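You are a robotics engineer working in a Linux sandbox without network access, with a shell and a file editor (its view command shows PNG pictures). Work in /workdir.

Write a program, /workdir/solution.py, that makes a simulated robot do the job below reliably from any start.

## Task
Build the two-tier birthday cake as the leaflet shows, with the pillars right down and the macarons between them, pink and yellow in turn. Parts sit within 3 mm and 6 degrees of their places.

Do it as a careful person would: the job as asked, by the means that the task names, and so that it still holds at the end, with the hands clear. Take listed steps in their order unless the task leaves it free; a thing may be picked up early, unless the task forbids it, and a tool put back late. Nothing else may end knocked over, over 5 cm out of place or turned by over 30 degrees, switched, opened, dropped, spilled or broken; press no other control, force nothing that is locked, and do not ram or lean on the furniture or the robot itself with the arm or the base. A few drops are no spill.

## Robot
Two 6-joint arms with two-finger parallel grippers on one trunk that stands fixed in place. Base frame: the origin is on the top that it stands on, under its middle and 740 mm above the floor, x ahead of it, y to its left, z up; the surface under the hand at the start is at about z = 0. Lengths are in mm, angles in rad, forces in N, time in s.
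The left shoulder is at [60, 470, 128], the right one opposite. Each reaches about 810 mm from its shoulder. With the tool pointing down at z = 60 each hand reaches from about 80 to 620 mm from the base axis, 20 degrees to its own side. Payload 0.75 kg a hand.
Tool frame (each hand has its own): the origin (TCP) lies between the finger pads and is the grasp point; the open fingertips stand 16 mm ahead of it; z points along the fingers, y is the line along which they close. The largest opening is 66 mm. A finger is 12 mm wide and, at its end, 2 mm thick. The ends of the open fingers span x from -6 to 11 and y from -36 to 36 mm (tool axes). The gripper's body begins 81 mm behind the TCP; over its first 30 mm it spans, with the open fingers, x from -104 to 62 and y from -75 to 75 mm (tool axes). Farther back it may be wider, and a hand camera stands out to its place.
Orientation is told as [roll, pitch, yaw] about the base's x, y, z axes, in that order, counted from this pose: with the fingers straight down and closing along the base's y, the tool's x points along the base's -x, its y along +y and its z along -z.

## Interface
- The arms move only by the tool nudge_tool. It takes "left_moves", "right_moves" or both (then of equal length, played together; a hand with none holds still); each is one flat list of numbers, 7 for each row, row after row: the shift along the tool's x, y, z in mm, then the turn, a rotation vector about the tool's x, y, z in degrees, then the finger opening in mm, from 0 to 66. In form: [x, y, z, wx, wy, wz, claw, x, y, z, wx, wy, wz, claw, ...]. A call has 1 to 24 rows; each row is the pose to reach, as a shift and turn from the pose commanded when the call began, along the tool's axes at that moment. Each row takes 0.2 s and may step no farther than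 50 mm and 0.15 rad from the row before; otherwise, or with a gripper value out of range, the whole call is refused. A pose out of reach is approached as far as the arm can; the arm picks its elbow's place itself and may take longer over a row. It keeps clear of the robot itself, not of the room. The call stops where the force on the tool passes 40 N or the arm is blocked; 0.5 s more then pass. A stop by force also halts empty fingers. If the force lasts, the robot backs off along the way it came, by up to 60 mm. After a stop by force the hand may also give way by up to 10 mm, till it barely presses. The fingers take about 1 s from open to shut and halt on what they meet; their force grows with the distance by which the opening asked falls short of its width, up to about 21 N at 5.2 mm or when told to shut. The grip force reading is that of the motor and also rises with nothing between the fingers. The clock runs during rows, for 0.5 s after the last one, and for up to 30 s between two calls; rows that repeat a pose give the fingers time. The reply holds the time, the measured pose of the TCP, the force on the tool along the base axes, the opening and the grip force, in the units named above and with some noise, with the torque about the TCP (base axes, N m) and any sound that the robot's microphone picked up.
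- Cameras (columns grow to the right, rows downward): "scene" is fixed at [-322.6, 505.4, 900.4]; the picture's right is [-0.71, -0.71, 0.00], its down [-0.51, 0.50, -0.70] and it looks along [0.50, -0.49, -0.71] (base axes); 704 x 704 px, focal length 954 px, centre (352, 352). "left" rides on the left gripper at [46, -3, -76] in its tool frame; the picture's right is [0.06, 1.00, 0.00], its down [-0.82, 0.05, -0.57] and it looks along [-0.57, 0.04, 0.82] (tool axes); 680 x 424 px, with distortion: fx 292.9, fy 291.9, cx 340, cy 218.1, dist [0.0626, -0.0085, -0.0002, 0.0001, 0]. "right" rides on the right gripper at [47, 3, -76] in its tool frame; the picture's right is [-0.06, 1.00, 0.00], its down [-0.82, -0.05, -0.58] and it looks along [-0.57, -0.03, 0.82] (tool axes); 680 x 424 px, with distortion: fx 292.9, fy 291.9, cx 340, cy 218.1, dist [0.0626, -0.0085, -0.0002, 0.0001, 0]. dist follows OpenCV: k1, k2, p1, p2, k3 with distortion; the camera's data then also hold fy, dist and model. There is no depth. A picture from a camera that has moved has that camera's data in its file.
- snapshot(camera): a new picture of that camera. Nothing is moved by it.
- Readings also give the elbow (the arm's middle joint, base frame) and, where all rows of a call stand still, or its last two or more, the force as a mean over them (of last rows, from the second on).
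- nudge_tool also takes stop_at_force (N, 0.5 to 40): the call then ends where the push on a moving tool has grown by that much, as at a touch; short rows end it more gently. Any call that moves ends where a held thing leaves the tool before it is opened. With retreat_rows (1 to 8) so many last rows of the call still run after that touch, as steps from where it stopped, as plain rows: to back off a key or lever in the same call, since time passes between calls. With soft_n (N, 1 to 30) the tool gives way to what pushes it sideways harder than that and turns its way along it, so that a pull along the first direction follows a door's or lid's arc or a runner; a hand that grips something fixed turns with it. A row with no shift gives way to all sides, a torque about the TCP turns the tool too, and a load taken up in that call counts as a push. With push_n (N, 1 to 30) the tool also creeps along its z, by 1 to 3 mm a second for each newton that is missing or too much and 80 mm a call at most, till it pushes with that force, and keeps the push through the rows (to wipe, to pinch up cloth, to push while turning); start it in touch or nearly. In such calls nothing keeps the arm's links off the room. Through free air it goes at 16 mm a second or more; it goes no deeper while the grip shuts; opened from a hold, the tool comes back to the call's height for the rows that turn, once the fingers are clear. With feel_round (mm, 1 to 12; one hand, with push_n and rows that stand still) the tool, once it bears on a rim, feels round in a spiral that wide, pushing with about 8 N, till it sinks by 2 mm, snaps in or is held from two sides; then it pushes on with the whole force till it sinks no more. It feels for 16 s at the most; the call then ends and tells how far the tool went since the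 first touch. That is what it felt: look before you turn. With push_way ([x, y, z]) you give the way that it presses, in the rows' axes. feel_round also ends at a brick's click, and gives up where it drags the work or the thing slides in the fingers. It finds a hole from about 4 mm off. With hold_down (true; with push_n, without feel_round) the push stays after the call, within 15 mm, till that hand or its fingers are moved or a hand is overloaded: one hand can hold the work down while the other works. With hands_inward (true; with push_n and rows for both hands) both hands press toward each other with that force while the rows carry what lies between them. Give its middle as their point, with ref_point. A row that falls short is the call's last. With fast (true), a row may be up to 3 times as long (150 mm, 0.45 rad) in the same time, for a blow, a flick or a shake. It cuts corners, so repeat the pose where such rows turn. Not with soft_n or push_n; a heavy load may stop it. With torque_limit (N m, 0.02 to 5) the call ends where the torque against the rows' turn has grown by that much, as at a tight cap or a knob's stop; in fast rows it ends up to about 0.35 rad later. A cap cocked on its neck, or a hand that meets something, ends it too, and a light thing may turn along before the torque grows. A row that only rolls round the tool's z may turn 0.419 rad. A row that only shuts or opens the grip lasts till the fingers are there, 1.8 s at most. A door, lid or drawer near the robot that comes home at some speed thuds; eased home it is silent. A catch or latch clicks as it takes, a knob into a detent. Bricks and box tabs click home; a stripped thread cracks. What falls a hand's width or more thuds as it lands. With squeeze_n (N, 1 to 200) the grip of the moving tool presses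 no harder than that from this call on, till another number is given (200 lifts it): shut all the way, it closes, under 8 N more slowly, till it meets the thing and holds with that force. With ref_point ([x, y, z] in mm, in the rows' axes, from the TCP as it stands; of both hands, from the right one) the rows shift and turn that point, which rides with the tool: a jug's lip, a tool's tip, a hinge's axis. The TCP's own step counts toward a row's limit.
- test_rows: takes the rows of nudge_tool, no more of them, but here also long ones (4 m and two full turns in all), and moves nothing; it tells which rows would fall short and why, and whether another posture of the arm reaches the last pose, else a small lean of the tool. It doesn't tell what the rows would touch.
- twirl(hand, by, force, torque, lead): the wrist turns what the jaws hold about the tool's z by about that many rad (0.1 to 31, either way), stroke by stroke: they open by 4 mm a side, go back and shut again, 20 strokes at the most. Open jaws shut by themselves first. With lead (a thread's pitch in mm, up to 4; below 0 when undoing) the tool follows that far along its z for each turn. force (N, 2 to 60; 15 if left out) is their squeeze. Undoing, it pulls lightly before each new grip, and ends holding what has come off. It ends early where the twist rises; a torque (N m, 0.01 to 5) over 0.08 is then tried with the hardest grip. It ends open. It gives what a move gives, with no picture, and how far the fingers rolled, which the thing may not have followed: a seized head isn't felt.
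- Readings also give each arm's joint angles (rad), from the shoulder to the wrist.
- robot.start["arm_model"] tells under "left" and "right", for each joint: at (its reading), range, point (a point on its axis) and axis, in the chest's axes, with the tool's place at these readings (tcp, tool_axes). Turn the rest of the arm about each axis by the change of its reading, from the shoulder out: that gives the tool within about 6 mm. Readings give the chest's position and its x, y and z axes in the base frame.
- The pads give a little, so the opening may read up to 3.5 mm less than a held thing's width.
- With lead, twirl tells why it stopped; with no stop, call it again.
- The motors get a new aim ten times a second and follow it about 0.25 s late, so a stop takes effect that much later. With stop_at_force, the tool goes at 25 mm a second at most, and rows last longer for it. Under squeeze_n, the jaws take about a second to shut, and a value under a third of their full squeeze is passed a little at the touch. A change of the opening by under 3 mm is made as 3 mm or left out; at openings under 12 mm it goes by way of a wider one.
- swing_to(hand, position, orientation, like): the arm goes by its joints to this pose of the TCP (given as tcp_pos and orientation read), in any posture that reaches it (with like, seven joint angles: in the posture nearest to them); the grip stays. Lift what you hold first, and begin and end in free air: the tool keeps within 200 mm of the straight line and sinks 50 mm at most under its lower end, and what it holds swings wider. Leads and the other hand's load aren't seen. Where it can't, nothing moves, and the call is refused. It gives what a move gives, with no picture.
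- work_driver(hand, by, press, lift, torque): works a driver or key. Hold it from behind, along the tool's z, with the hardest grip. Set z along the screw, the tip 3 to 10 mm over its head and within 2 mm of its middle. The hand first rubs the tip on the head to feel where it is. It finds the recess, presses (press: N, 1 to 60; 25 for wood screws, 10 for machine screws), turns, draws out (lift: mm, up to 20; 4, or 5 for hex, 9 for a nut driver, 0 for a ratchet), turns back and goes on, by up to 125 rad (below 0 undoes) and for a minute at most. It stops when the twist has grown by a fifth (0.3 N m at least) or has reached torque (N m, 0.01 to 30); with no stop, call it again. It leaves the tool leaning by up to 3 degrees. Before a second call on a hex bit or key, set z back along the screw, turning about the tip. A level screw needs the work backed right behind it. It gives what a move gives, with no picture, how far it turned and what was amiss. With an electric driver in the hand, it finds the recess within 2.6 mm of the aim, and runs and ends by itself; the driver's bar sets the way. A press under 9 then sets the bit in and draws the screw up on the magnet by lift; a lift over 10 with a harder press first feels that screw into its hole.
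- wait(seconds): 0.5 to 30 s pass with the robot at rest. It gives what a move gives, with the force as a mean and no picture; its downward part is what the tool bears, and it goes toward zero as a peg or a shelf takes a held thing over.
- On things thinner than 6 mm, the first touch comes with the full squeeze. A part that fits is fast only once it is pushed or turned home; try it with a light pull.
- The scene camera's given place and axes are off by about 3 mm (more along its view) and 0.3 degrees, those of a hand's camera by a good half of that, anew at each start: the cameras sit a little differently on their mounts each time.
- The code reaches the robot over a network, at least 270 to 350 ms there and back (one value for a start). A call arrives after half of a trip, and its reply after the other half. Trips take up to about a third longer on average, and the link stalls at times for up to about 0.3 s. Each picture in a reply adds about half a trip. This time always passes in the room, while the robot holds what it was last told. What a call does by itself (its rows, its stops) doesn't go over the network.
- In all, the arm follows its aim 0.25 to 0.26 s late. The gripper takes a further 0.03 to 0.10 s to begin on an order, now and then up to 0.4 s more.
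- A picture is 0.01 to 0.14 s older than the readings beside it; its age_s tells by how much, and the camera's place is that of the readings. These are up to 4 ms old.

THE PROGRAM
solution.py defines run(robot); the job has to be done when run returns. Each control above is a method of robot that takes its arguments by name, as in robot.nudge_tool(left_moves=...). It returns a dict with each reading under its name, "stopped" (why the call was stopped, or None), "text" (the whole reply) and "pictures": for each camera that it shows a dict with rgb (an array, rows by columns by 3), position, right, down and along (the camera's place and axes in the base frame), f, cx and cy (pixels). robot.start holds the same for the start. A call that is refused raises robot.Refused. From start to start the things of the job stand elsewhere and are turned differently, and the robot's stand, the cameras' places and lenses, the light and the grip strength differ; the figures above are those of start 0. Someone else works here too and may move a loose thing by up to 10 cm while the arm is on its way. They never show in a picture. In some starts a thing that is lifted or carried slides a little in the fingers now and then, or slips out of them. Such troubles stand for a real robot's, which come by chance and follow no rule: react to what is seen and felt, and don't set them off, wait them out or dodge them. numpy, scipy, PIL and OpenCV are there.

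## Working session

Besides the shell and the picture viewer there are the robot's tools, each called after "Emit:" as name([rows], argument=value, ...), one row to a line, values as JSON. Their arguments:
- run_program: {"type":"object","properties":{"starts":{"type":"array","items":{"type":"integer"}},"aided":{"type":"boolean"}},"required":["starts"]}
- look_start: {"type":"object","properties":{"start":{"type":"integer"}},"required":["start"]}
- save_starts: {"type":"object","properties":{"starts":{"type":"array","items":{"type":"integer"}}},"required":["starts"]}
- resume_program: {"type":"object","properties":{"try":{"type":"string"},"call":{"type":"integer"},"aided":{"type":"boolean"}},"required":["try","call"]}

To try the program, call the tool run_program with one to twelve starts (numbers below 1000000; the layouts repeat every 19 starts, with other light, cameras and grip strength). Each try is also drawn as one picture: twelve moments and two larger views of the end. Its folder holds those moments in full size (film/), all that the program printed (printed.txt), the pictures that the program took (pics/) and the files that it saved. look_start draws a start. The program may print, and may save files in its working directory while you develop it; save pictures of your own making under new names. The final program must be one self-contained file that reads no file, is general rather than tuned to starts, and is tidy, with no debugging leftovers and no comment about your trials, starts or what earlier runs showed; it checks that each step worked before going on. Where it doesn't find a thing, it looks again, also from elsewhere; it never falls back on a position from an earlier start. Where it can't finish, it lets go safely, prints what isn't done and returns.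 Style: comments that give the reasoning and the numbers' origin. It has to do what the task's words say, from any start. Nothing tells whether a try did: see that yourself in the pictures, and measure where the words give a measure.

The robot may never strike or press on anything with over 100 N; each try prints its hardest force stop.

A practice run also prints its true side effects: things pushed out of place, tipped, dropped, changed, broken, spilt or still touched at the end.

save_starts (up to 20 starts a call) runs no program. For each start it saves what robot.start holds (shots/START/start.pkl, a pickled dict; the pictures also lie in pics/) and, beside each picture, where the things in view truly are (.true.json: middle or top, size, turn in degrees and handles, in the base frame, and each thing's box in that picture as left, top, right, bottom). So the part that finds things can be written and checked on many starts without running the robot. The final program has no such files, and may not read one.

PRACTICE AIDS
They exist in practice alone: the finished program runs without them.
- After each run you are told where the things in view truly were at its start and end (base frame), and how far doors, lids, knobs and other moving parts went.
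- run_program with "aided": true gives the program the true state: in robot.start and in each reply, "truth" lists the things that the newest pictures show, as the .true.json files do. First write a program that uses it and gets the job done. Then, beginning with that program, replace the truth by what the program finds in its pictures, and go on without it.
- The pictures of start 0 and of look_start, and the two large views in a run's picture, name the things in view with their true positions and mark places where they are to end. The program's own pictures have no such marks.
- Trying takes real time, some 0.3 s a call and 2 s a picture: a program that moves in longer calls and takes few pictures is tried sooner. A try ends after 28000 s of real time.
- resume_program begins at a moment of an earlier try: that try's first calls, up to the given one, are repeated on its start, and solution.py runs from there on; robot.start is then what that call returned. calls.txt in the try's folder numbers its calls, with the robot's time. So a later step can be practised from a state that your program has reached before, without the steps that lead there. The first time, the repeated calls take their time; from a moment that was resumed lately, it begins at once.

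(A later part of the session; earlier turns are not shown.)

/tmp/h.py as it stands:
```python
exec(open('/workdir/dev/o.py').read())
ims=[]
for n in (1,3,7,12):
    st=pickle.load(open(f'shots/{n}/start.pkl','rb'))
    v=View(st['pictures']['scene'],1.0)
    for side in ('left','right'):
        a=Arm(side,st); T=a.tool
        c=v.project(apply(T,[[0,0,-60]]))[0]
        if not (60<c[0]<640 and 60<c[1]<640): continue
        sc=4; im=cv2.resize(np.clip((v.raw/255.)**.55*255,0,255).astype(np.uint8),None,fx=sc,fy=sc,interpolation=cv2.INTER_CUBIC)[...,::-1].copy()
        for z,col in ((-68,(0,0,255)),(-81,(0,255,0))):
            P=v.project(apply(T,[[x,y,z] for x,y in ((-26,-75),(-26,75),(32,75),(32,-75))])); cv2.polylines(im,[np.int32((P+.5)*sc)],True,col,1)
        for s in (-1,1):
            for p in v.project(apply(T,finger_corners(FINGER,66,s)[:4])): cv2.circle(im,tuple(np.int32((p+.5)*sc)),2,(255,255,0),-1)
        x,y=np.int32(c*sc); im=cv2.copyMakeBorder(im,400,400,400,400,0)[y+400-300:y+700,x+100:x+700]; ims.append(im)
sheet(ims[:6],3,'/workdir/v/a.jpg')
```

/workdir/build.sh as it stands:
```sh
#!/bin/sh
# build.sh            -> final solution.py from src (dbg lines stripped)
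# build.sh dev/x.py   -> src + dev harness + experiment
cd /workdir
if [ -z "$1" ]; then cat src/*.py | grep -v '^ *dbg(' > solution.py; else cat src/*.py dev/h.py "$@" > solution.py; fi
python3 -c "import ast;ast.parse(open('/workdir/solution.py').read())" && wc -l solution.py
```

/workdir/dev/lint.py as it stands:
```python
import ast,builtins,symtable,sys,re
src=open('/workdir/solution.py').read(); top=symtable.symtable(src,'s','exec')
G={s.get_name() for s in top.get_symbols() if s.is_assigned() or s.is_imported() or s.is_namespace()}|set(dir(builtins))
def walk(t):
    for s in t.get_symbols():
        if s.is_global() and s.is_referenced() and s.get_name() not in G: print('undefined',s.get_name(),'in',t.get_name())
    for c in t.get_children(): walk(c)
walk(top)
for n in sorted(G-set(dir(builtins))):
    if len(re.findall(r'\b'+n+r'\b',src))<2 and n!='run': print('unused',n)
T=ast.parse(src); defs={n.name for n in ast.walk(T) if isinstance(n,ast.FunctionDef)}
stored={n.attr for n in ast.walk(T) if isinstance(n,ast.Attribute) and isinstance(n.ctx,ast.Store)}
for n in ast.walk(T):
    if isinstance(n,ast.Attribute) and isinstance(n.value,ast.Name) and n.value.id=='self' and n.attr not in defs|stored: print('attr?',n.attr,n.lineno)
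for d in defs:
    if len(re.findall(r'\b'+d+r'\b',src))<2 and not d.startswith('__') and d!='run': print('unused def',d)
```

Emit:
run_program(starts=[128,135,140,141,142,143,144,145,146,147,148,149], aided=true)

```text
start 128: the program ran to its end; ended at 998 s after 517 calls; force stops 0; side effects: none; picture: runs/079_start128/film.png
truly, at the start (base frame, mm): large blue cake middle [203.0, -37.0, 35.0], turned -95.0 degrees; white cake pillar middle [157.0, 299.0, 59.0], turned -115.0 degrees; white cake pillar middle [138.0, 258.0, 59.0], turned -115.0 degrees; white cake pillar middle [119.0, 217.0, 59.0], turned -115.0 degrees; white cake pillar middle [100.0, 176.0, 59.0], turned -115.0 degrees; pink macaron middle [-1.0, -113.0, 11.0], turned 38.0 degrees; yellow macaron middle [219.0, -240.0, 11.0], turned -93.0 degrees; pink macaron middle [139.0, -298.0, 11.0], turned -95.0 degrees; yellow macaron middle [62.0, -284.0, 11.0], turned 136.0 degrees; small white cake middle [253.0, -330.0, 69.0], turned -114.0 degrees; red candle middle [255.0, 308.0, 45.0], turned -81.0 degrees; red candle middle [261.0, 269.0, 45.0], turned -75.0 degrees; red candle middle [274.0, 189.0, 45.0], turned -81.0 degrees; red candle middle [280.0, 150.0, 45.0], turned -81.0 degrees; gold star topper middle [342.0, 265.0, 6.0], turned -38.0 degrees; cake leaflet middle [479.0, 13.0, 133.0], turned -98.0 degrees
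truly, at the end (base frame, mm): large blue cake middle [203.0, -37.0, 35.0], turned -95.0 degrees; white cake pillar middle [167.0, 6.0, 67.0], turned 40.0 degrees; white cake pillar middle [160.0, -73.0, 67.0], turned 100.0 degrees; white cake pillar middle [239.0, -80.0, 67.0], turned 101.0 degrees; yellow macaron middle [132.0, -32.0, 81.0], turned -39.0 degrees; pink macaron middle [197.0, -109.0, 81.0], turned 51.0 degrees; yellow macaron middle [275.0, -42.0, 81.0], turned 97.0 degrees; small white cake middle [202.0, -38.0, 141.0], turned -95.0 degrees; red candle middle [205.0, -7.0, 186.0], turned 70.0 degrees; red candle middle [233.0, -40.0, 186.0], turned -30.0 degrees; red candle middle [173.0, -35.0, 186.0], turned 145.0 degrees; red candle middle [200.0, -68.0, 186.0], turned -111.0 degrees; gold star topper middle [203.0, -37.0, 204.0], turned 83.0 degrees; steel riser ring middle [253.0, -330.0, 25.0], turned -114.0 degrees; candle block middle [267.0, 228.0, 13.0], turned -81.0 degrees; pillar block middle [129.0, 238.0, 18.0], turned -115.0 degrees
The cake is built.

start 135: the program ran to its end; ended at 1010 s after 547 calls; force stops 0; side effects: none; picture: runs/079_start135/film.png
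truly, at the start (base frame, mm): large blue cake middle [292.0, -92.0, 35.0], turned 86.0 degrees; white cake pillar middle [302.0, 218.0, 59.0], turned -84.0 degrees; white cake pillar middle [307.0, 174.0, 59.0], turned -84.0 degrees; white cake pillar middle [312.0, 129.0, 59.0], turned -84.0 degrees; white cake pillar middle [317.0, 84.0, 59.0], turned -84.0 degrees; pink macaron middle [260.0, -258.0, 11.0], turned -117.0 degrees; yellow macaron middle [357.0, -297.0, 11.0], turned -61.0 degrees; pink macaron middle [197.0, -382.0, 11.0], turned -125.0 degrees; yellow macaron middle [281.0, -448.0, 11.0], turned -112.0 degrees; small white cake middle [380.0, -386.0, 69.0], turned -110.0 degrees; red candle middle [398.0, 249.0, 45.0], turned -86.0 degrees; red candle middle [401.0, 209.0, 45.0], turned -86.0 degrees; red candle middle [406.0, 129.0, 45.0], turned -86.0 degrees; red candle middle [409.0, 89.0, 45.0], turned -86.0 degrees; gold star topper middle [491.0, -70.0, 6.0], turned 39.0 degrees; pillar block middle [309.0, 151.0, 18.0], turned -84.0 degrees
truly, at the end (base frame, mm): large blue cake middle [292.0, -92.0, 35.0], turned 86.0 degrees; white cake pillar middle [250.0, -128.0, 67.0], turned -79.0 degrees; yellow macaron middle [221.0, -87.0, 81.0], turned 9.0 degrees; pink macaron middle [287.0, -163.0, 81.0], turned 81.0 degrees; small white cake middle [292.0, -92.0, 141.0], turned -94.0 degrees; red candle middle [322.0, -95.0, 186.0], turned -79.0 degrees; red candle middle [294.0, -62.0, 186.0], turned -34.0 degrees; red candle middle [262.0, -91.0, 186.0], turned -34.0 degrees; red candle middle [289.0, -123.0, 186.0], turned -109.0 degrees; gold star topper middle [292.0, -93.0, 204.0], turned 86.0 degrees; steel riser ring middle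 [380.0, -386.0, 25.0], turned -110.0 degrees; pillar block middle [307.0, 152.0, 18.0], turned -83.0 degrees; candle block middle [402.0, 169.0, 13.0], turned -86.0 degrees
The cake is built.

start 140: the program ran to its end; ended at 1008 s after 523 calls; force stops 0; side effects: none; picture: runs/079_start140/film.png
truly, at the start (base frame, mm): large blue cake middle [243.0, 63.0, 35.0], turned -94.0 degrees; white cake pillar middle [182.0, 365.0, 59.0], turned -74.0 degrees; white cake pillar middle [194.0, 321.0, 59.0], turned -74.0 degrees; white cake pillar middle [206.0, 278.0, 59.0], turned -74.0 degrees; white cake pillar middle [218.0, 235.0, 59.0], turned -74.0 degrees; pink macaron middle [146.0, -119.0, 11.0], turned -65.0 degrees; yellow macaron middle [210.0, -155.0, 11.0], turned -82.0 degrees; pink macaron middle [260.0, -353.0, 11.0], turned -49.0 degrees; yellow macaron middle [146.0, -215.0, 11.0], turned -157.0 degrees; small white cake middle [329.0, -174.0, 69.0], turned -70.0 degrees; red candle middle [337.0, 417.0, 45.0], turned -95.0 degrees; red candle middle [334.0, 377.0, 45.0], turned -95.0 degrees; red candle middle [327.0, 297.0, 45.0], turned -95.0 degrees; red candle middle [323.0, 257.0, 45.0], turned -95.0 degrees; gold star topper middle [429.0, 378.0, 6.0], turned -177.0 degrees; steel riser ring middle [329.0, -174.0, 25.0], turned -70.0 degrees
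truly, at the end (base frame, mm): large blue cake middle [243.0, 63.0, 35.0], turned -94.0 degrees; white cake pillar middle [206.0, 105.0, 67.0], turned -34.0 degrees; white cake pillar middle [201.0, 26.0, 67.0], turned 146.0 degrees; white cake pillar middle [280.0, 21.0, 67.0], turned 146.0 degrees; pink macaron middle [248.0, 134.0, 81.0], turned -83.0 degrees; pink macaron middle [238.0, -8.0, 81.0], turned -83.0 degrees; yellow macaron middle [172.0, 68.0, 81.0], turned 79.0 degrees; small white cake middle [243.0, 62.0, 141.0], turned -94.0 degrees; red candle middle [214.0, 64.0, 186.0], turned 86.0 degrees; red candle middle [242.0, 32.0, 186.0], turned -109.0 degrees; red candle middle [245.0, 91.0, 186.0], turned 71.0 degrees; red candle middle [274.0, 60.0, 186.0], turned -4.0 degrees; gold star topper middle [244.0, 61.0, 204.0], turned 87.0 degrees; candle block middle [331.0, 338.0, 13.0], turned -95.0 degrees; pillar block middle [199.0, 300.0, 18.0], turned -74.0 degrees; steel riser ring middle [329.0, -174.0, 25.0], turned -70.0 degrees
The cake is built.

start 141: the program ran to its end; ended at 1030 s after 560 calls; force stops 0; side effects: none; picture: runs/079_start141/film.png
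truly, at the start (base frame, mm): large blue cake middle [310.0, 0.0, 35.0], turned -90.0 degrees; white cake pillar middle [169.0, 345.0, 59.0], turned -92.0 degrees; white cake pillar middle [168.0, 300.0, 59.0], turned -92.0 degrees; white cake pillar middle [166.0, 255.0, 59.0], turned -92.0 degrees; white cake pillar middle [164.0, 210.0, 59.0], turned -92.0 degrees; pink macaron middle [122.0, -129.0, 11.0], turned -169.0 degrees; yellow macaron middle [159.0, -238.0, 11.0], turned -95.0 degrees; pink macaron middle [119.0, -348.0, 11.0], turned -79.0 degrees; yellow macaron middle [210.0, -335.0, 11.0], turned -124.0 degrees; small white cake middle [329.0, -261.0, 69.0], turned -113.0 degrees; red candle middle [393.0, 324.0, 45.0], turned -117.0 degrees; red candle middle [375.0, 288.0, 45.0], turned -117.0 degrees; red candle middle [339.0, 217.0, 45.0], turned -117.0 degrees; red candle middle [321.0, 181.0, 45.0], turned -117.0 degrees; gold star topper middle [268.0, 311.0, 6.0], turned 163.0 degrees; steel riser ring middle [329.0, -261.0, 25.0], turned -113.0 degrees
truly, at the end (base frame, mm): large blue cake middle [310.0, 0.0, 35.0], turned -90.0 degrees; white cake pillar middle [270.0, -40.0, 67.0], turned -59.0 degrees; white cake pillar middle [270.0, 39.0, 67.0], turned -75.0 degrees; yellow macaron middle [238.0, 0.0, 81.0], turned -79.0 degrees; pink macaron middle [310.0, -73.0, 81.0], turned -49.0 degrees; small white cake middle [310.0, -1.0, 141.0], turned -90.0 degrees; red candle middle [339.0, -1.0, 186.0], turned -105.0 degrees; red candle middle [280.0, -1.0, 186.0], turned 90.0 degrees; red candle middle [310.0, -31.0, 186.0], turned -30.0 degrees; red candle middle [309.0, 29.0, 186.0], turned -44.0 degrees; gold star topper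 middle [310.0, -1.0, 204.0], turned 91.0 degrees; steel riser ring middle [329.0, -261.0, 25.0], turned -113.0 degrees; pillar block middle [166.0, 278.0, 18.0], turned -93.0 degrees; candle block middle [356.0, 253.0, 13.0], turned -117.0 degrees
The cake is built.

start 142: the program ran to its end; ended at 1120 s after 582 calls; force stops 0; side effects: none; picture: runs/079_start142/film.png
truly, at the start (base frame, mm): large blue cake middle [350.0, 57.0, 35.0], turned -88.0 degrees; white cake pillar middle [203.0, 370.0, 59.0], turned -80.0 degrees; white cake pillar middle [211.0, 326.0, 59.0], turned -80.0 degrees; white cake pillar middle [219.0, 282.0, 59.0], turned -80.0 degrees; white cake pillar middle [227.0, 238.0, 59.0], turned -80.0 degrees; pink macaron middle [169.0, -30.0, 11.0], turned 86.0 degrees; yellow macaron middle [221.0, -125.0, 11.0], turned -88.0 degrees; yellow macaron middle [346.0, -294.0, 11.0], turned -81.0 degrees; small white cake middle [387.0, -197.0, 69.0], turned -127.0 degrees; red candle middle [358.0, 431.0, 45.0], turned -92.0 degrees; red candle middle [357.0, 391.0, 45.0], turned -92.0 degrees; red candle middle [355.0, 311.0, 45.0], turned -92.0 degrees; red candle middle [353.0, 271.0, 45.0], turned -92.0 degrees; gold star topper middle [475.0, 270.0, 6.0], turned 174.0 degrees; steel riser ring middle [387.0, -197.0, 25.0], turned -127.0 degrees; pillar block middle [215.0, 304.0, 18.0], turned -80.0 degrees
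truly, at the end (base frame, mm): large blue cake middle [350.0, 57.0, 35.0], turned -88.0 degrees; white cake pillar middle [311.0, 16.0, 67.0], turned 77.0 degrees; white cake pillar middle [390.0, 19.0, 67.0], turned 62.0 degrees; yellow macaron middle [278.0, 53.0, 81.0], turned -70.0 degrees; pink macaron middle [353.0, -15.0, 81.0], turned -155.0 degrees; yellow macaron middle [423.0, 61.0, 81.0], turned 27.0 degrees; small white cake middle [349.0, 56.0, 141.0], turned -88.0 degrees; red candle middle [319.0, 56.0, 187.0], turned 32.0 degrees; red candle middle [348.0, 87.0, 186.0], turned 47.0 degrees; red candle middle [379.0, 57.0, 186.0], turned -58.0 degrees; red candle middle [350.0, 27.0, 186.0], turned 62.0 degrees; gold star topper middle [349.0, 56.0, 204.0], turned 94.0 degrees; pillar block middle [215.0, 303.0, 18.0], turned -80.0 degrees; candle block middle [356.0, 351.0, 13.0], turned -92.0 degrees; steel riser ring middle [387.0, -197.0, 25.0], turned -127.0 degrees
Setback: the yellow macaron is not where it was
The cake is built.

start 143: the program ran to its end; ended at 1026 s after 555 calls; force stops 0; side effects: none; picture: runs/079_start143/film.png
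truly, at the start (base frame, mm): large blue cake middle [319.0, -41.0, 35.0], turned -180.0 degrees; white cake pillar middle [201.0, 270.0, 59.0], turned -70.0 degrees; white cake pillar middle [217.0, 228.0, 59.0], turned -70.0 degrees; white cake pillar middle [232.0, 186.0, 59.0], turned -70.0 degrees; white cake pillar middle [248.0, 144.0, 59.0], turned -70.0 degrees; pink macaron middle [149.0, -114.0, 11.0], turned -73.0 degrees; yellow macaron middle [145.0, -225.0, 11.0], turned -83.0 degrees; pink macaron middle [199.0, -311.0, 11.0], turned 68.0 degrees; yellow macaron middle [381.0, -389.0, 11.0], turned -56.0 degrees; small white cake middle [373.0, -278.0, 69.0], turned -98.0 degrees; red candle middle [429.0, 298.0, 45.0], turned -119.0 degrees; red candle middle [410.0, 263.0, 45.0], turned -119.0 degrees; red candle middle [371.0, 193.0, 45.0], turned -119.0 degrees; red candle middle [351.0, 158.0, 45.0], turned -119.0 degrees; gold star topper middle [312.0, 287.0, 6.0], turned -124.0 degrees; candle block middle [390.0, 228.0, 13.0], turned -119.0 degrees
truly, at the end (base frame, mm): large blue cake middle [319.0, -41.0, 35.0], turned -180.0 degrees; white cake pillar middle [359.0, -80.0, 67.0], turned -30.0 degrees; white cake pillar middle [280.0, -80.0, 67.0], turned -44.0 degrees; white cake pillar middle [279.0, -1.0, 67.0], turned -60.0 degrees; yellow macaron middle [247.0, -40.0, 81.0], turned -69.0 degrees; pink macaron middle [319.0, -113.0, 81.0], turned 23.0 degrees; small white cake middle [319.0, -40.0, 141.0], turned -90.0 degrees; red candle middle [348.0, -40.0, 186.0], turned -105.0 degrees; red candle middle [288.0, -41.0, 186.0], turned 30.0 degrees; red candle middle [318.0, -10.0, 186.0], turned -45.0 degrees; red candle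 middle [319.0, -71.0, 187.0], turned -60.0 degrees; gold star topper middle [318.0, -40.0, 204.0], turned 90.0 degrees; steel riser ring middle [373.0, -278.0, 25.0], turned -98.0 degrees; pillar block middle [224.0, 207.0, 18.0], turned -70.0 degrees; candle block middle [390.0, 227.0, 13.0], turned -119.0 degrees
The cake is built.

start 144: the program ran to its end; ended at 997 s after 545 calls; force stops 0; side effects: none; picture: runs/079_start144/film.png
truly, at the start (base frame, mm): large blue cake middle [323.0, 7.0, 35.0], turned -95.0 degrees; white cake pillar middle [266.0, 342.0, 59.0], turned -101.0 degrees; white cake pillar middle [258.0, 297.0, 59.0], turned -101.0 degrees; white cake pillar middle [249.0, 253.0, 59.0], turned -101.0 degrees; white cake pillar middle [240.0, 209.0, 59.0], turned -101.0 degrees; pink macaron middle [152.0, -164.0, 11.0], turned -155.0 degrees; yellow macaron middle [222.0, -241.0, 11.0], turned -104.0 degrees; pink macaron middle [331.0, -394.0, 11.0], turned 143.0 degrees; yellow macaron middle [234.0, -171.0, 11.0], turned -111.0 degrees; small white cake middle [349.0, -235.0, 69.0], turned -66.0 degrees; red candle middle [391.0, 348.0, 45.0], turned -71.0 degrees; red candle middle [404.0, 310.0, 45.0], turned -71.0 degrees; red candle middle [430.0, 234.0, 45.0], turned -71.0 degrees; red candle middle [443.0, 196.0, 45.0], turned -71.0 degrees; gold star topper middle [140.0, 244.0, 6.0], turned 14.0 degrees; steel riser ring middle [349.0, -235.0, 25.0], turned -66.0 degrees
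truly, at the end (base frame, mm): large blue cake middle [323.0, 7.0, 35.0], turned -95.0 degrees; white cake pillar middle [280.0, -29.0, 67.0], turned -95.0 degrees; pink macaron middle [329.0, 78.0, 81.0], turned -159.0 degrees; pink macaron middle [317.0, -65.0, 81.0], turned 122.0 degrees; yellow macaron middle [252.0, 13.0, 81.0], turned -85.0 degrees; small white cake middle [323.0, 6.0, 141.0], turned -95.0 degrees; red candle middle [326.0, 36.0, 186.0], turned -34.0 degrees; red candle middle [321.0, -24.0, 186.0], turned -107.0 degrees; red candle middle [353.0, 4.0, 186.0], turned -64.0 degrees; red candle middle [293.0, 9.0, 186.0], turned -34.0 degrees; gold star topper middle [323.0, 7.0, 204.0], turned 87.0 degrees; pillar block middle [252.0, 274.0, 18.0], turned -99.0 degrees; steel riser ring middle [349.0, -235.0, 25.0], turned -66.0 degrees; candle block middle [417.0, 273.0, 13.0], turned -71.0 degrees
The cake is built.

start 145: the program ran to its end; ended at 1106 s after 645 calls; force stops 0; side effects: none; picture: runs/079_start145/film.png
truly, at the start (base frame, mm): large blue cake middle [316.0, -49.0, 35.0], turned -91.0 degrees; white cake pillar middle [148.0, 204.0, 59.0], turned -108.0 degrees; white cake pillar middle [135.0, 161.0, 59.0], turned -108.0 degrees; white cake pillar middle [121.0, 118.0, 59.0], turned -108.0 degrees; white cake pillar middle [107.0, 75.0, 59.0], turned -108.0 degrees; pink macaron middle [190.0, -224.0, 11.0], turned -85.0 degrees; yellow macaron middle [226.0, -297.0, 11.0], turned -102.0 degrees; pink macaron middle [296.0, -384.0, 11.0], turned -87.0 degrees; yellow macaron middle [120.0, -315.0, 11.0], turned -73.0 degrees; small white cake middle [390.0, -312.0, 69.0], turned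 -89.0 degrees; red candle middle [265.0, 276.0, 45.0], turned -90.0 degrees; red candle middle [265.0, 236.0, 45.0], turned -90.0 degrees; red candle middle [264.0, 156.0, 45.0], turned -90.0 degrees; red candle middle [264.0, 116.0, 45.0], turned -90.0 degrees; gold star topper middle [388.0, 296.0, 6.0], turned 58.0 degrees; candle block middle [265.0, 196.0, 13.0], turned -90.0 degrees
truly, at the end (base frame, mm): large blue cake middle [316.0, -49.0, 35.0], turned -91.0 degrees; white cake pillar middle [355.0, -89.0, 67.0], turned -80.0 degrees; white cake pillar middle [276.0, -88.0, 67.0], turned -59.0 degrees; white cake pillar middle [277.0, -8.0, 67.0], turned -103.0 degrees; pink macaron middle [314.0, -122.0, 81.0], turned -103.0 degrees; yellow macaron middle [246.0, -48.0, 81.0], turned 78.0 degrees; small white cake middle [317.0, -49.0, 141.0], turned -91.0 degrees; red candle middle [346.0, -50.0, 185.0], turned -45.0 degrees; red candle middle [287.0, -48.0, 185.0], turned 74.0 degrees; red candle middle [317.0, -19.0, 185.0], turned -1.0 degrees; red candle middle [316.0, -79.0, 185.0], turned -31.0 degrees; gold star topper middle [317.0, -49.0, 203.0], turned 91.0 degrees; steel riser ring middle [390.0, -312.0, 25.0], turned -89.0 degrees; candle block middle [265.0, 196.0, 13.0], turned -90.0 degrees; pillar block middle [126.0, 141.0, 18.0], turned -107.0 degrees; side plate middle [590.0, 480.0, 10.0], turned -90.0 degrees
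The cake is built.

start 146: the program ran to its end; ended at 937 s after 527 calls; force stops 0; side effects: none; picture: runs/079_start146/film.png
truly, at the start (base frame, mm): large blue cake middle [318.0, -31.0, 35.0], turned -88.0 degrees; white cake pillar middle [307.0, 279.0, 59.0], turned -91.0 degrees; white cake pillar middle [306.0, 234.0, 59.0], turned -91.0 degrees; white cake pillar middle [306.0, 189.0, 59.0], turned -91.0 degrees; white cake pillar middle [306.0, 144.0, 59.0], turned -91.0 degrees; pink macaron middle [150.0, -185.0, 11.0], turned 150.0 degrees; yellow macaron middle [265.0, -229.0, 11.0], turned -77.0 degrees; pink macaron middle [181.0, -407.0, 11.0], turned -93.0 degrees; yellow macaron middle [170.0, -331.0, 11.0], turned -119.0 degrees; small white cake middle [381.0, -314.0, 69.0], turned -97.0 degrees; red candle middle [495.0, 287.0, 45.0], turned -107.0 degrees; red candle middle [483.0, 249.0, 45.0], turned -107.0 degrees; red candle middle [459.0, 173.0, 45.0], turned -107.0 degrees; red candle middle [448.0, 134.0, 45.0], turned -107.0 degrees; gold star topper middle [127.0, 231.0, 6.0], turned 136.0 degrees; pillar block middle [306.0, 211.0, 18.0], turned -91.0 degrees
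truly, at the end (base frame, mm): large blue cake middle [318.0, -31.0, 35.0], turned -88.0 degrees; white cake pillar middle [280.0, -72.0, 67.0], turned -73.0 degrees; yellow macaron middle [390.0, -29.0, 81.0], turned 149.0 degrees; pink macaron middle [321.0, -103.0, 81.0], turned 149.0 degrees; yellow macaron middle [247.0, -34.0, 81.0], turned -42.0 degrees; small white cake middle [318.0, -32.0, 141.0], turned -88.0 degrees; red candle middle [348.0, -31.0, 186.0], turned -104.0 degrees; red candle middle [320.0, -63.0, 186.0], turned -88.0 degrees; red candle middle [288.0, -34.0, 186.0], turned -133.0 degrees; red candle middle [317.0, -2.0, 186.0], turned 167.0 degrees; gold star topper middle [318.0, -32.0, 203.0], turned 94.0 degrees; steel riser ring middle [381.0, -314.0, 25.0], turned -97.0 degrees; pillar block middle [306.0, 211.0, 18.0], turned -90.0 degrees; candle block middle [471.0, 212.0, 13.0], turned -107.0 degrees
The cake is built.

start 147: the program ran to its end; ended at 1051 s after 558 calls; force stops 0; side effects: none; picture: runs/079_start147/film.png
truly, at the start (base frame, mm): large blue cake middle [203.0, -37.0, 35.0], turned -95.0 degrees; white cake pillar middle [157.0, 299.0, 59.0], turned -115.0 degrees; white cake pillar middle [138.0, 258.0, 59.0], turned -115.0 degrees; white cake pillar middle [119.0, 217.0, 59.0], turned -115.0 degrees; white cake pillar middle [100.0, 176.0, 59.0], turned -115.0 degrees; pink macaron middle [-1.0, -113.0, 11.0], turned 38.0 degrees; yellow macaron middle [219.0, -240.0, 11.0], turned -93.0 degrees; pink macaron middle [139.0, -298.0, 11.0], turned -95.0 degrees; yellow macaron middle [62.0, -284.0, 11.0], turned 136.0 degrees; small white cake middle [253.0, -330.0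, 69.0], turned -114.0 degrees; red candle middle [255.0, 308.0, 45.0], turned -81.0 degrees; red candle middle [261.0, 269.0, 45.0], turned -75.0 degrees; red candle middle [274.0, 189.0, 45.0], turned -81.0 degrees; red candle middle [280.0, 150.0, 45.0], turned -81.0 degrees; gold star topper middle [342.0, 265.0, 6.0], turned -38.0 degrees; cake leaflet middle [479.0, 13.0, 133.0], turned -98.0 degrees
truly, at the end (base frame, mm): large blue cake middle [203.0, -37.0, 35.0], turned -95.0 degrees; white cake pillar middle [160.0, -73.0, 67.0], turned 118.0 degrees; white cake pillar middle [239.0, -80.0, 67.0], turned 101.0 degrees; yellow macaron middle [131.0, -31.0, 81.0], turned -39.0 degrees; pink macaron middle [198.0, -108.0, 81.0], turned 51.0 degrees; yellow macaron middle [274.0, -43.0, 81.0], turned 101.0 degrees; small white cake middle [203.0, -38.0, 141.0], turned -95.0 degrees; red candle middle [206.0, -8.0, 186.0], turned 70.0 degrees; red candle middle [233.0, -40.0, 186.0], turned -30.0 degrees; red candle middle [174.0, -35.0, 186.0], turned 120.0 degrees; red candle middle [200.0, -67.0, 186.0], turned -109.0 degrees; gold star topper middle [204.0, -38.0, 203.0], turned 82.0 degrees; steel riser ring middle [253.0, -330.0, 25.0], turned -114.0 degrees; candle block middle [268.0, 229.0, 13.0], turned -81.0 degrees; pillar block middle [128.0, 238.0, 18.0], turned -115.0 degrees; side plate middle [490.0, 480.0, 10.0], turned -90.0 degrees
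The cake is built.

start 148: the program ran to its end; ended at 983 s after 523 calls; force stops 0; side effects: none; picture: runs/079_start148/film.png
truly, at the start (base frame, mm): large blue cake middle [254.0, -12.0, 35.0], turned -85.0 degrees; white cake pillar middle [174.0, 299.0, 59.0], turned -111.0 degrees; white cake pillar middle [158.0, 257.0, 59.0], turned -111.0 degrees; white cake pillar middle [142.0, 215.0, 59.0], turned -111.0 degrees; white cake pillar middle [126.0, 173.0, 59.0], turned -111.0 degrees; pink macaron middle [279.0, -179.0, 11.0], turned -73.0 degrees; yellow macaron middle [228.0, -241.0, 11.0], turned -82.0 degrees; pink macaron middle [345.0, -386.0, 11.0], turned -121.0 degrees; yellow macaron middle [168.0, -234.0, 11.0], turned -90.0 degrees; small white cake middle [384.0, -281.0, 69.0], turned -78.0 degrees; red candle middle [363.0, 306.0, 45.0], turned -64.0 degrees; red candle middle [380.0, 270.0, 45.0], turned -64.0 degrees; red candle middle [415.0, 198.0, 45.0], turned -64.0 degrees; red candle middle [433.0, 162.0, 45.0], turned -64.0 degrees; gold star topper middle [241.0, 415.0, 6.0], turned -135.0 degrees; steel riser ring middle [384.0, -281.0, 25.0], turned -78.0 degrees
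truly, at the end (base frame, mm): large blue cake middle [254.0, -12.0, 35.0], turned -85.0 degrees; white cake pillar middle [297.0, -48.0, 67.0], turned -85.0 degrees; white cake pillar middle [219.0, -55.0, 67.0], turned -70.0 degrees; white cake pillar middle [212.0, 24.0, 67.0], turned -100.0 degrees; pink macaron middle [260.0, -83.0, 81.0], turned 7.0 degrees; yellow macaron middle [182.0, -19.0, 81.0], turned 177.0 degrees; small white cake middle [254.0, -12.0, 141.0], turned -85.0 degrees; red candle middle [251.0, 18.0, 186.0], turned 5.0 degrees; red candle middle [224.0, -14.0, 186.0], turned 95.0 degrees; red candle middle [284.0, -9.0, 186.0], turned -55.0 degrees; red candle middle [256.0, -41.0, 186.0], turned -55.0 degrees; gold star topper middle [254.0, -12.0, 204.0], turned 94.0 degrees; steel riser ring middle [384.0, -281.0, 25.0], turned -78.0 degrees; pillar block middle [149.0, 236.0, 18.0], turned -111.0 degrees; candle block middle [396.0, 234.0, 13.0], turned -65.0 degrees
The cake is built.

start 149: the program ran to its end; ended at 1045 s after 535 calls; force stops 0; side effects: none; picture: runs/079_start149/film.png
truly, at the start (base frame, mm): large blue cake middle [239.0, -4.0, 35.0], turned -99.0 degrees; white cake pillar middle [165.0, 316.0, 59.0], turned -63.0 degrees; white cake pillar middle [185.0, 276.0, 59.0], turned -63.0 degrees; white cake pillar middle [206.0, 236.0, 59.0], turned -63.0 degrees; white cake pillar middle [226.0, 196.0, 59.0], turned -63.0 degrees; pink macaron middle [47.0, -162.0, 11.0], turned 37.0 degrees; yellow macaron middle [119.0, -219.0, 11.0], turned -90.0 degrees; pink macaron middle [192.0, -400.0, 11.0], turned -67.0 degrees; yellow macaron middle [183.0, -193.0, 11.0],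 turned -2.0 degrees; small white cake middle [267.0, -289.0, 69.0], turned -109.0 degrees; red candle middle [300.0, 340.0, 45.0], turned -90.0 degrees; red candle middle [300.0, 300.0, 45.0], turned -90.0 degrees; red candle middle [300.0, 220.0, 45.0], turned -90.0 degrees; red candle middle [300.0, 180.0, 45.0], turned -90.0 degrees; gold star topper middle [367.0, 378.0, 6.0], turned 21.0 degrees; steel riser ring middle [267.0, -289.0, 25.0], turned -109.0 degrees
truly, at the end (base frame, mm): large blue cake middle [239.0, -4.0, 35.0], turned -99.0 degrees; white cake pillar middle [273.0, -49.0, 67.0], turned -38.0 degrees; white cake pillar middle [194.0, -37.0, 67.0], turned -23.0 degrees; white cake pillar middle [205.0, 41.0, 67.0], turned -84.0 degrees; yellow macaron middle [168.0, 6.0, 81.0], turned -85.0 degrees; pink macaron middle [229.0, -75.0, 81.0], turned -105.0 degrees; small white cake middle [239.0, -4.0, 141.0], turned -98.0 degrees; red candle middle [269.0, -8.0, 185.0], turned -68.0 degrees; red candle middle [235.0, -34.0, 185.0], turned 66.0 degrees; red candle middle [243.0, 26.0, 185.0], turned -37.0 degrees; red candle middle [209.0, 0.0, 185.0], turned 127.0 degrees; gold star topper middle [239.0, -4.0, 203.0], turned 84.0 degrees; steel riser ring middle [267.0, -290.0, 25.0], turned -109.0 degrees; candle block middle [299.0, 260.0, 13.0], turned -90.0 degrees; pillar block middle [194.0, 257.0, 18.0], turned -62.0 degrees; lid middle [590.0, -550.0, 93.0], turned -102.0 degrees
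The cake is built.
```

```bash
cd /workdir && python3 dev/verdict.py 079 | cut -c1-250; for d in runs/079_*; do echo $d $(grep -h "held droop" $d/dbg.txt | awk '{printf "%s/%s ", $5,$7}'); grep -h SETBACK $d/dbg.txt; done
```

```text
tart128 The cake pil 0.5/0 0.5/0 0.5/0 0.5/0 | p r-0.7 t+0.2 | p r+0.2 t+0.3 | y r-0.8 t+1.2 | y r+0.2 t+1.3 | tier 1.4 z141 yaw0 | star 1.4 z204 yaw-2 tilt0 | can 1.2/186/0 1.3/186/0 1.0/186/0 0.6/186/0
tart135 The cake pil 0.7/0 1.3/0 0.3/0 1.2/0 | p r-0.8 t-1.0 | p r-0.8 t-0.0 | y r-0.8 t-0.0 | y r+0.2 t-1.0 | tier 0.0 z141 yaw0 | star 1.0 z204 yaw0 tilt0 | can 0.9/186/0 0.1/186/0 1.1/186/0 1.4/186/0
tart140 The cake pil 0.7/0 0.7/0 0.7/0 0.7/0 | p r-0.8 t-0.0 | p r-0.8 t-0.0 | y r-0.8 t-1.0 | y r-0.8 t-0.0 | tier 1.0 z141 yaw0 | star 1.4 z204 yaw1 tilt0 | can 0.9/186/0 1.1/186/0 0.9/186/0 1.1/186/0
tart141 The cake pil 1.0/0 0.0/0 1.0/0 1.0/0 | p r-0.0 t+0.0 | p r+1.0 t+0.0 | y r-0.0 t+0.0 | y r-1.0 t+0.0 | tier 1.0 z141 yaw0 | star 0.0 z204 yaw1 tilt0 | can 1.0/186/0 0.0/186/0 0.0/186/0 1.0/186/0
tart142 The cake pil 0.9/0 1.6/0 0.6/0 1.5/0 | p r-0.9 t+0.5 | p r+0.1 t+0.5 | y r+0.1 t+1.5 | y r+1.1 t+1.4 | tier 1.4 z141 yaw0 | star 0.0 z204 yaw2 tilt0 | can 1.0/187/0 1.0/186/0 0.1/186/0 1.0/186/0
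tart143 The cake pil 1.0/0 1.4/0 0.0/0 0.0/0 | p r+1.0 t-1.0 | p r-0.0 t+0.0 | y r+0.0 t-1.0 | y r-1.0 t+1.0 | tier 1.0 z141 yaw0 | star 1.0 z204 yaw0 tilt0 | can 1.0/186/0 1.4/186/0 1.0/186/0 1.0/187/0
tart144 The cake pil 0.5/0 0.5/0 0.5/0 0.5/0 | p r-0.7 t+0.2 | p r+0.2 t+0.3 | y r+0.2 t+0.3 | y r-0.7 t+0.2 | tier 1.0 z141 yaw0 | star 1.0 z204 yaw2 tilt0 | can 0.4/186/0 0.6/186/0 0.6/186/0 0.4/186/0
tart145 The cake pil 0.8/0 0.8/0 0.8/0 0.4/0 | p r+0.0 t+0.3 | p r+1.0 t-0.7 | y r-0.0 t+1.3 | y r-2.0 t+0.2 | tier 1.0 z141 yaw0 | star 0.0 z203 yaw2 tilt0 | can 1.1/185/0 0.5/185/0 0.5/185/0 0.5/185/0
tart146 The cake pil 0.6/0 0.7/0 1.5/0 0.7/0 | p r-0.9 t+0.5 | p r+0.1 t+0.5 | y r+0.0 t-0.5 | y r-0.9 t+0.5 | tier 1.0 z141 yaw0 | star 0.0 z203 yaw2 tilt0 | can 0.1/186/0 1.4/186/0 1.0/186/0 0.1/186/0
tart147 The cake pil 0.5/0 0.5/0 0.5/0 0.5/0 | p r-0.7 t-0.8 | p r-0.8 t+1.2 | y r+0.2 t+0.3 | y r-0.7 t+0.2 | tier 1.0 z141 yaw0 | star 1.0 z203 yaw-3 tilt0 | can 0.4/186/0 0.6/186/0 1.0/186/0 1.0/186/0
tart148 The cake pil 0.5/0 1.4/0 0.7/0 1.4/0 | p r-0.7 t-0.2 | p r+0.3 t+0.7 | y r+0.3 t+0.7 | y r-0.7 t-0.2 | tier 0.0 z141 yaw0 | star 0.0 z204 yaw-1 tilt0 | can 0.4/186/0 0.6/186/0 0.4/186/0 1.1/186/0
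tart149 The cake pil 1.1/0 0.8/0 1.1/0 1.1/0 | p r-0.2 t+0.2 | p r-0.3 t+1.2 | y r-0.3 t+1.2 | y r+0.0 t-0.7 | tier 0.0 z141 yaw1 | star 0.0 z203 yaw3 tilt0 | can 0.8/185/0 0.8/185/0 0.8/185/0 0.8/185/0
runs/079_start128 13.5/6.6 13.5/5.9 13.8/6.2 13.8/6.4 13.8/6.5 13.8/6.5 13.8/6.3 13.8/6.2
runs/079_start135 13.0/5.9 13.0/6.2 13.0/6.3 13.0/5.7 13.0/6.3 13.0/6.5 13.0/6.2 13.2/6.9
runs/079_start140 12.8/6.3 12.8/5.5 12.8/6.2 12.8/5.6 12.8/5.7 12.8/6.5 12.8/5.9 12.8/6.6
runs/079_start141 13.3/6.0 13.3/6.1 13.3/6.5 13.3/7.0 13.3/6.3 13.3/6.3 13.3/6.1 13.3/6.3
runs/079_start142 13.4/6.9 13.4/6.0 13.4/6.1 13.4/6.1 13.4/6.8 13.4/6.6 13.4/6.0
!!! SETBACK the yellow macaron is not where it was call 280 t 532.3
runs/079_start143 12.8/7.2 12.8/7.2 12.8/7.2 12.8/6.5 12.8/6.7 12.8/6.5 12.8/7.3
runs/079_start144 12.8/6.2 13.0/6.2 13.0/6.1 13.0/5.8 13.0/5.7 13.0/6.0 13.0/6.3
runs/079_start145 14.2/7.3 14.5/7.6 14.5/7.2 14.5/7.4 14.5/7.0 14.5/7.3 14.5/7.5 14.5/7.0
runs/079_start146 12.2/6.5 12.2/7.0 12.4/6.9 12.4/6.6 12.4/6.8 12.4/7.5 12.4/6.9 12.4/7.0
runs/079_start147 13.7/6.6 13.7/6.9 13.7/6.3 13.7/6.3 13.7/6.7 13.7/6.5 14.4/6.1 14.4/5.8
runs/079_start148 12.6/5.9 12.6/5.8 12.6/5.7 12.6/6.5 12.6/5.6 12.6/6.1 12.6/5.6 12.6/6.4
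runs/079_start149 14.4/7.0 14.4/7.4 14.4/7.4 14.4/6.6 14.4/7.2 14.4/7.6 14.4/6.8 14.4/7.3
```

```bash
cd /workdir && ./build.sh && cmp solution.py dev/solution_078.py && echo same && wc -l solution.py && python3 dev/lint.py; ls src; ls runs | tail -15
```

```text
2173 solution.py
same
2173 solution.py
10_geo.py
20_arm.py
30_vision.py
40_things.py
50_moves.py
55_grips.py
60_find.py
70_skills.py
80_job.py
078_start137
078_start138
078_start139
079_start128
079_start135
079_start140
079_start141
079_start142
079_start143
079_start144
079_start145
079_start146
079_start147
079_start148
079_start149
```

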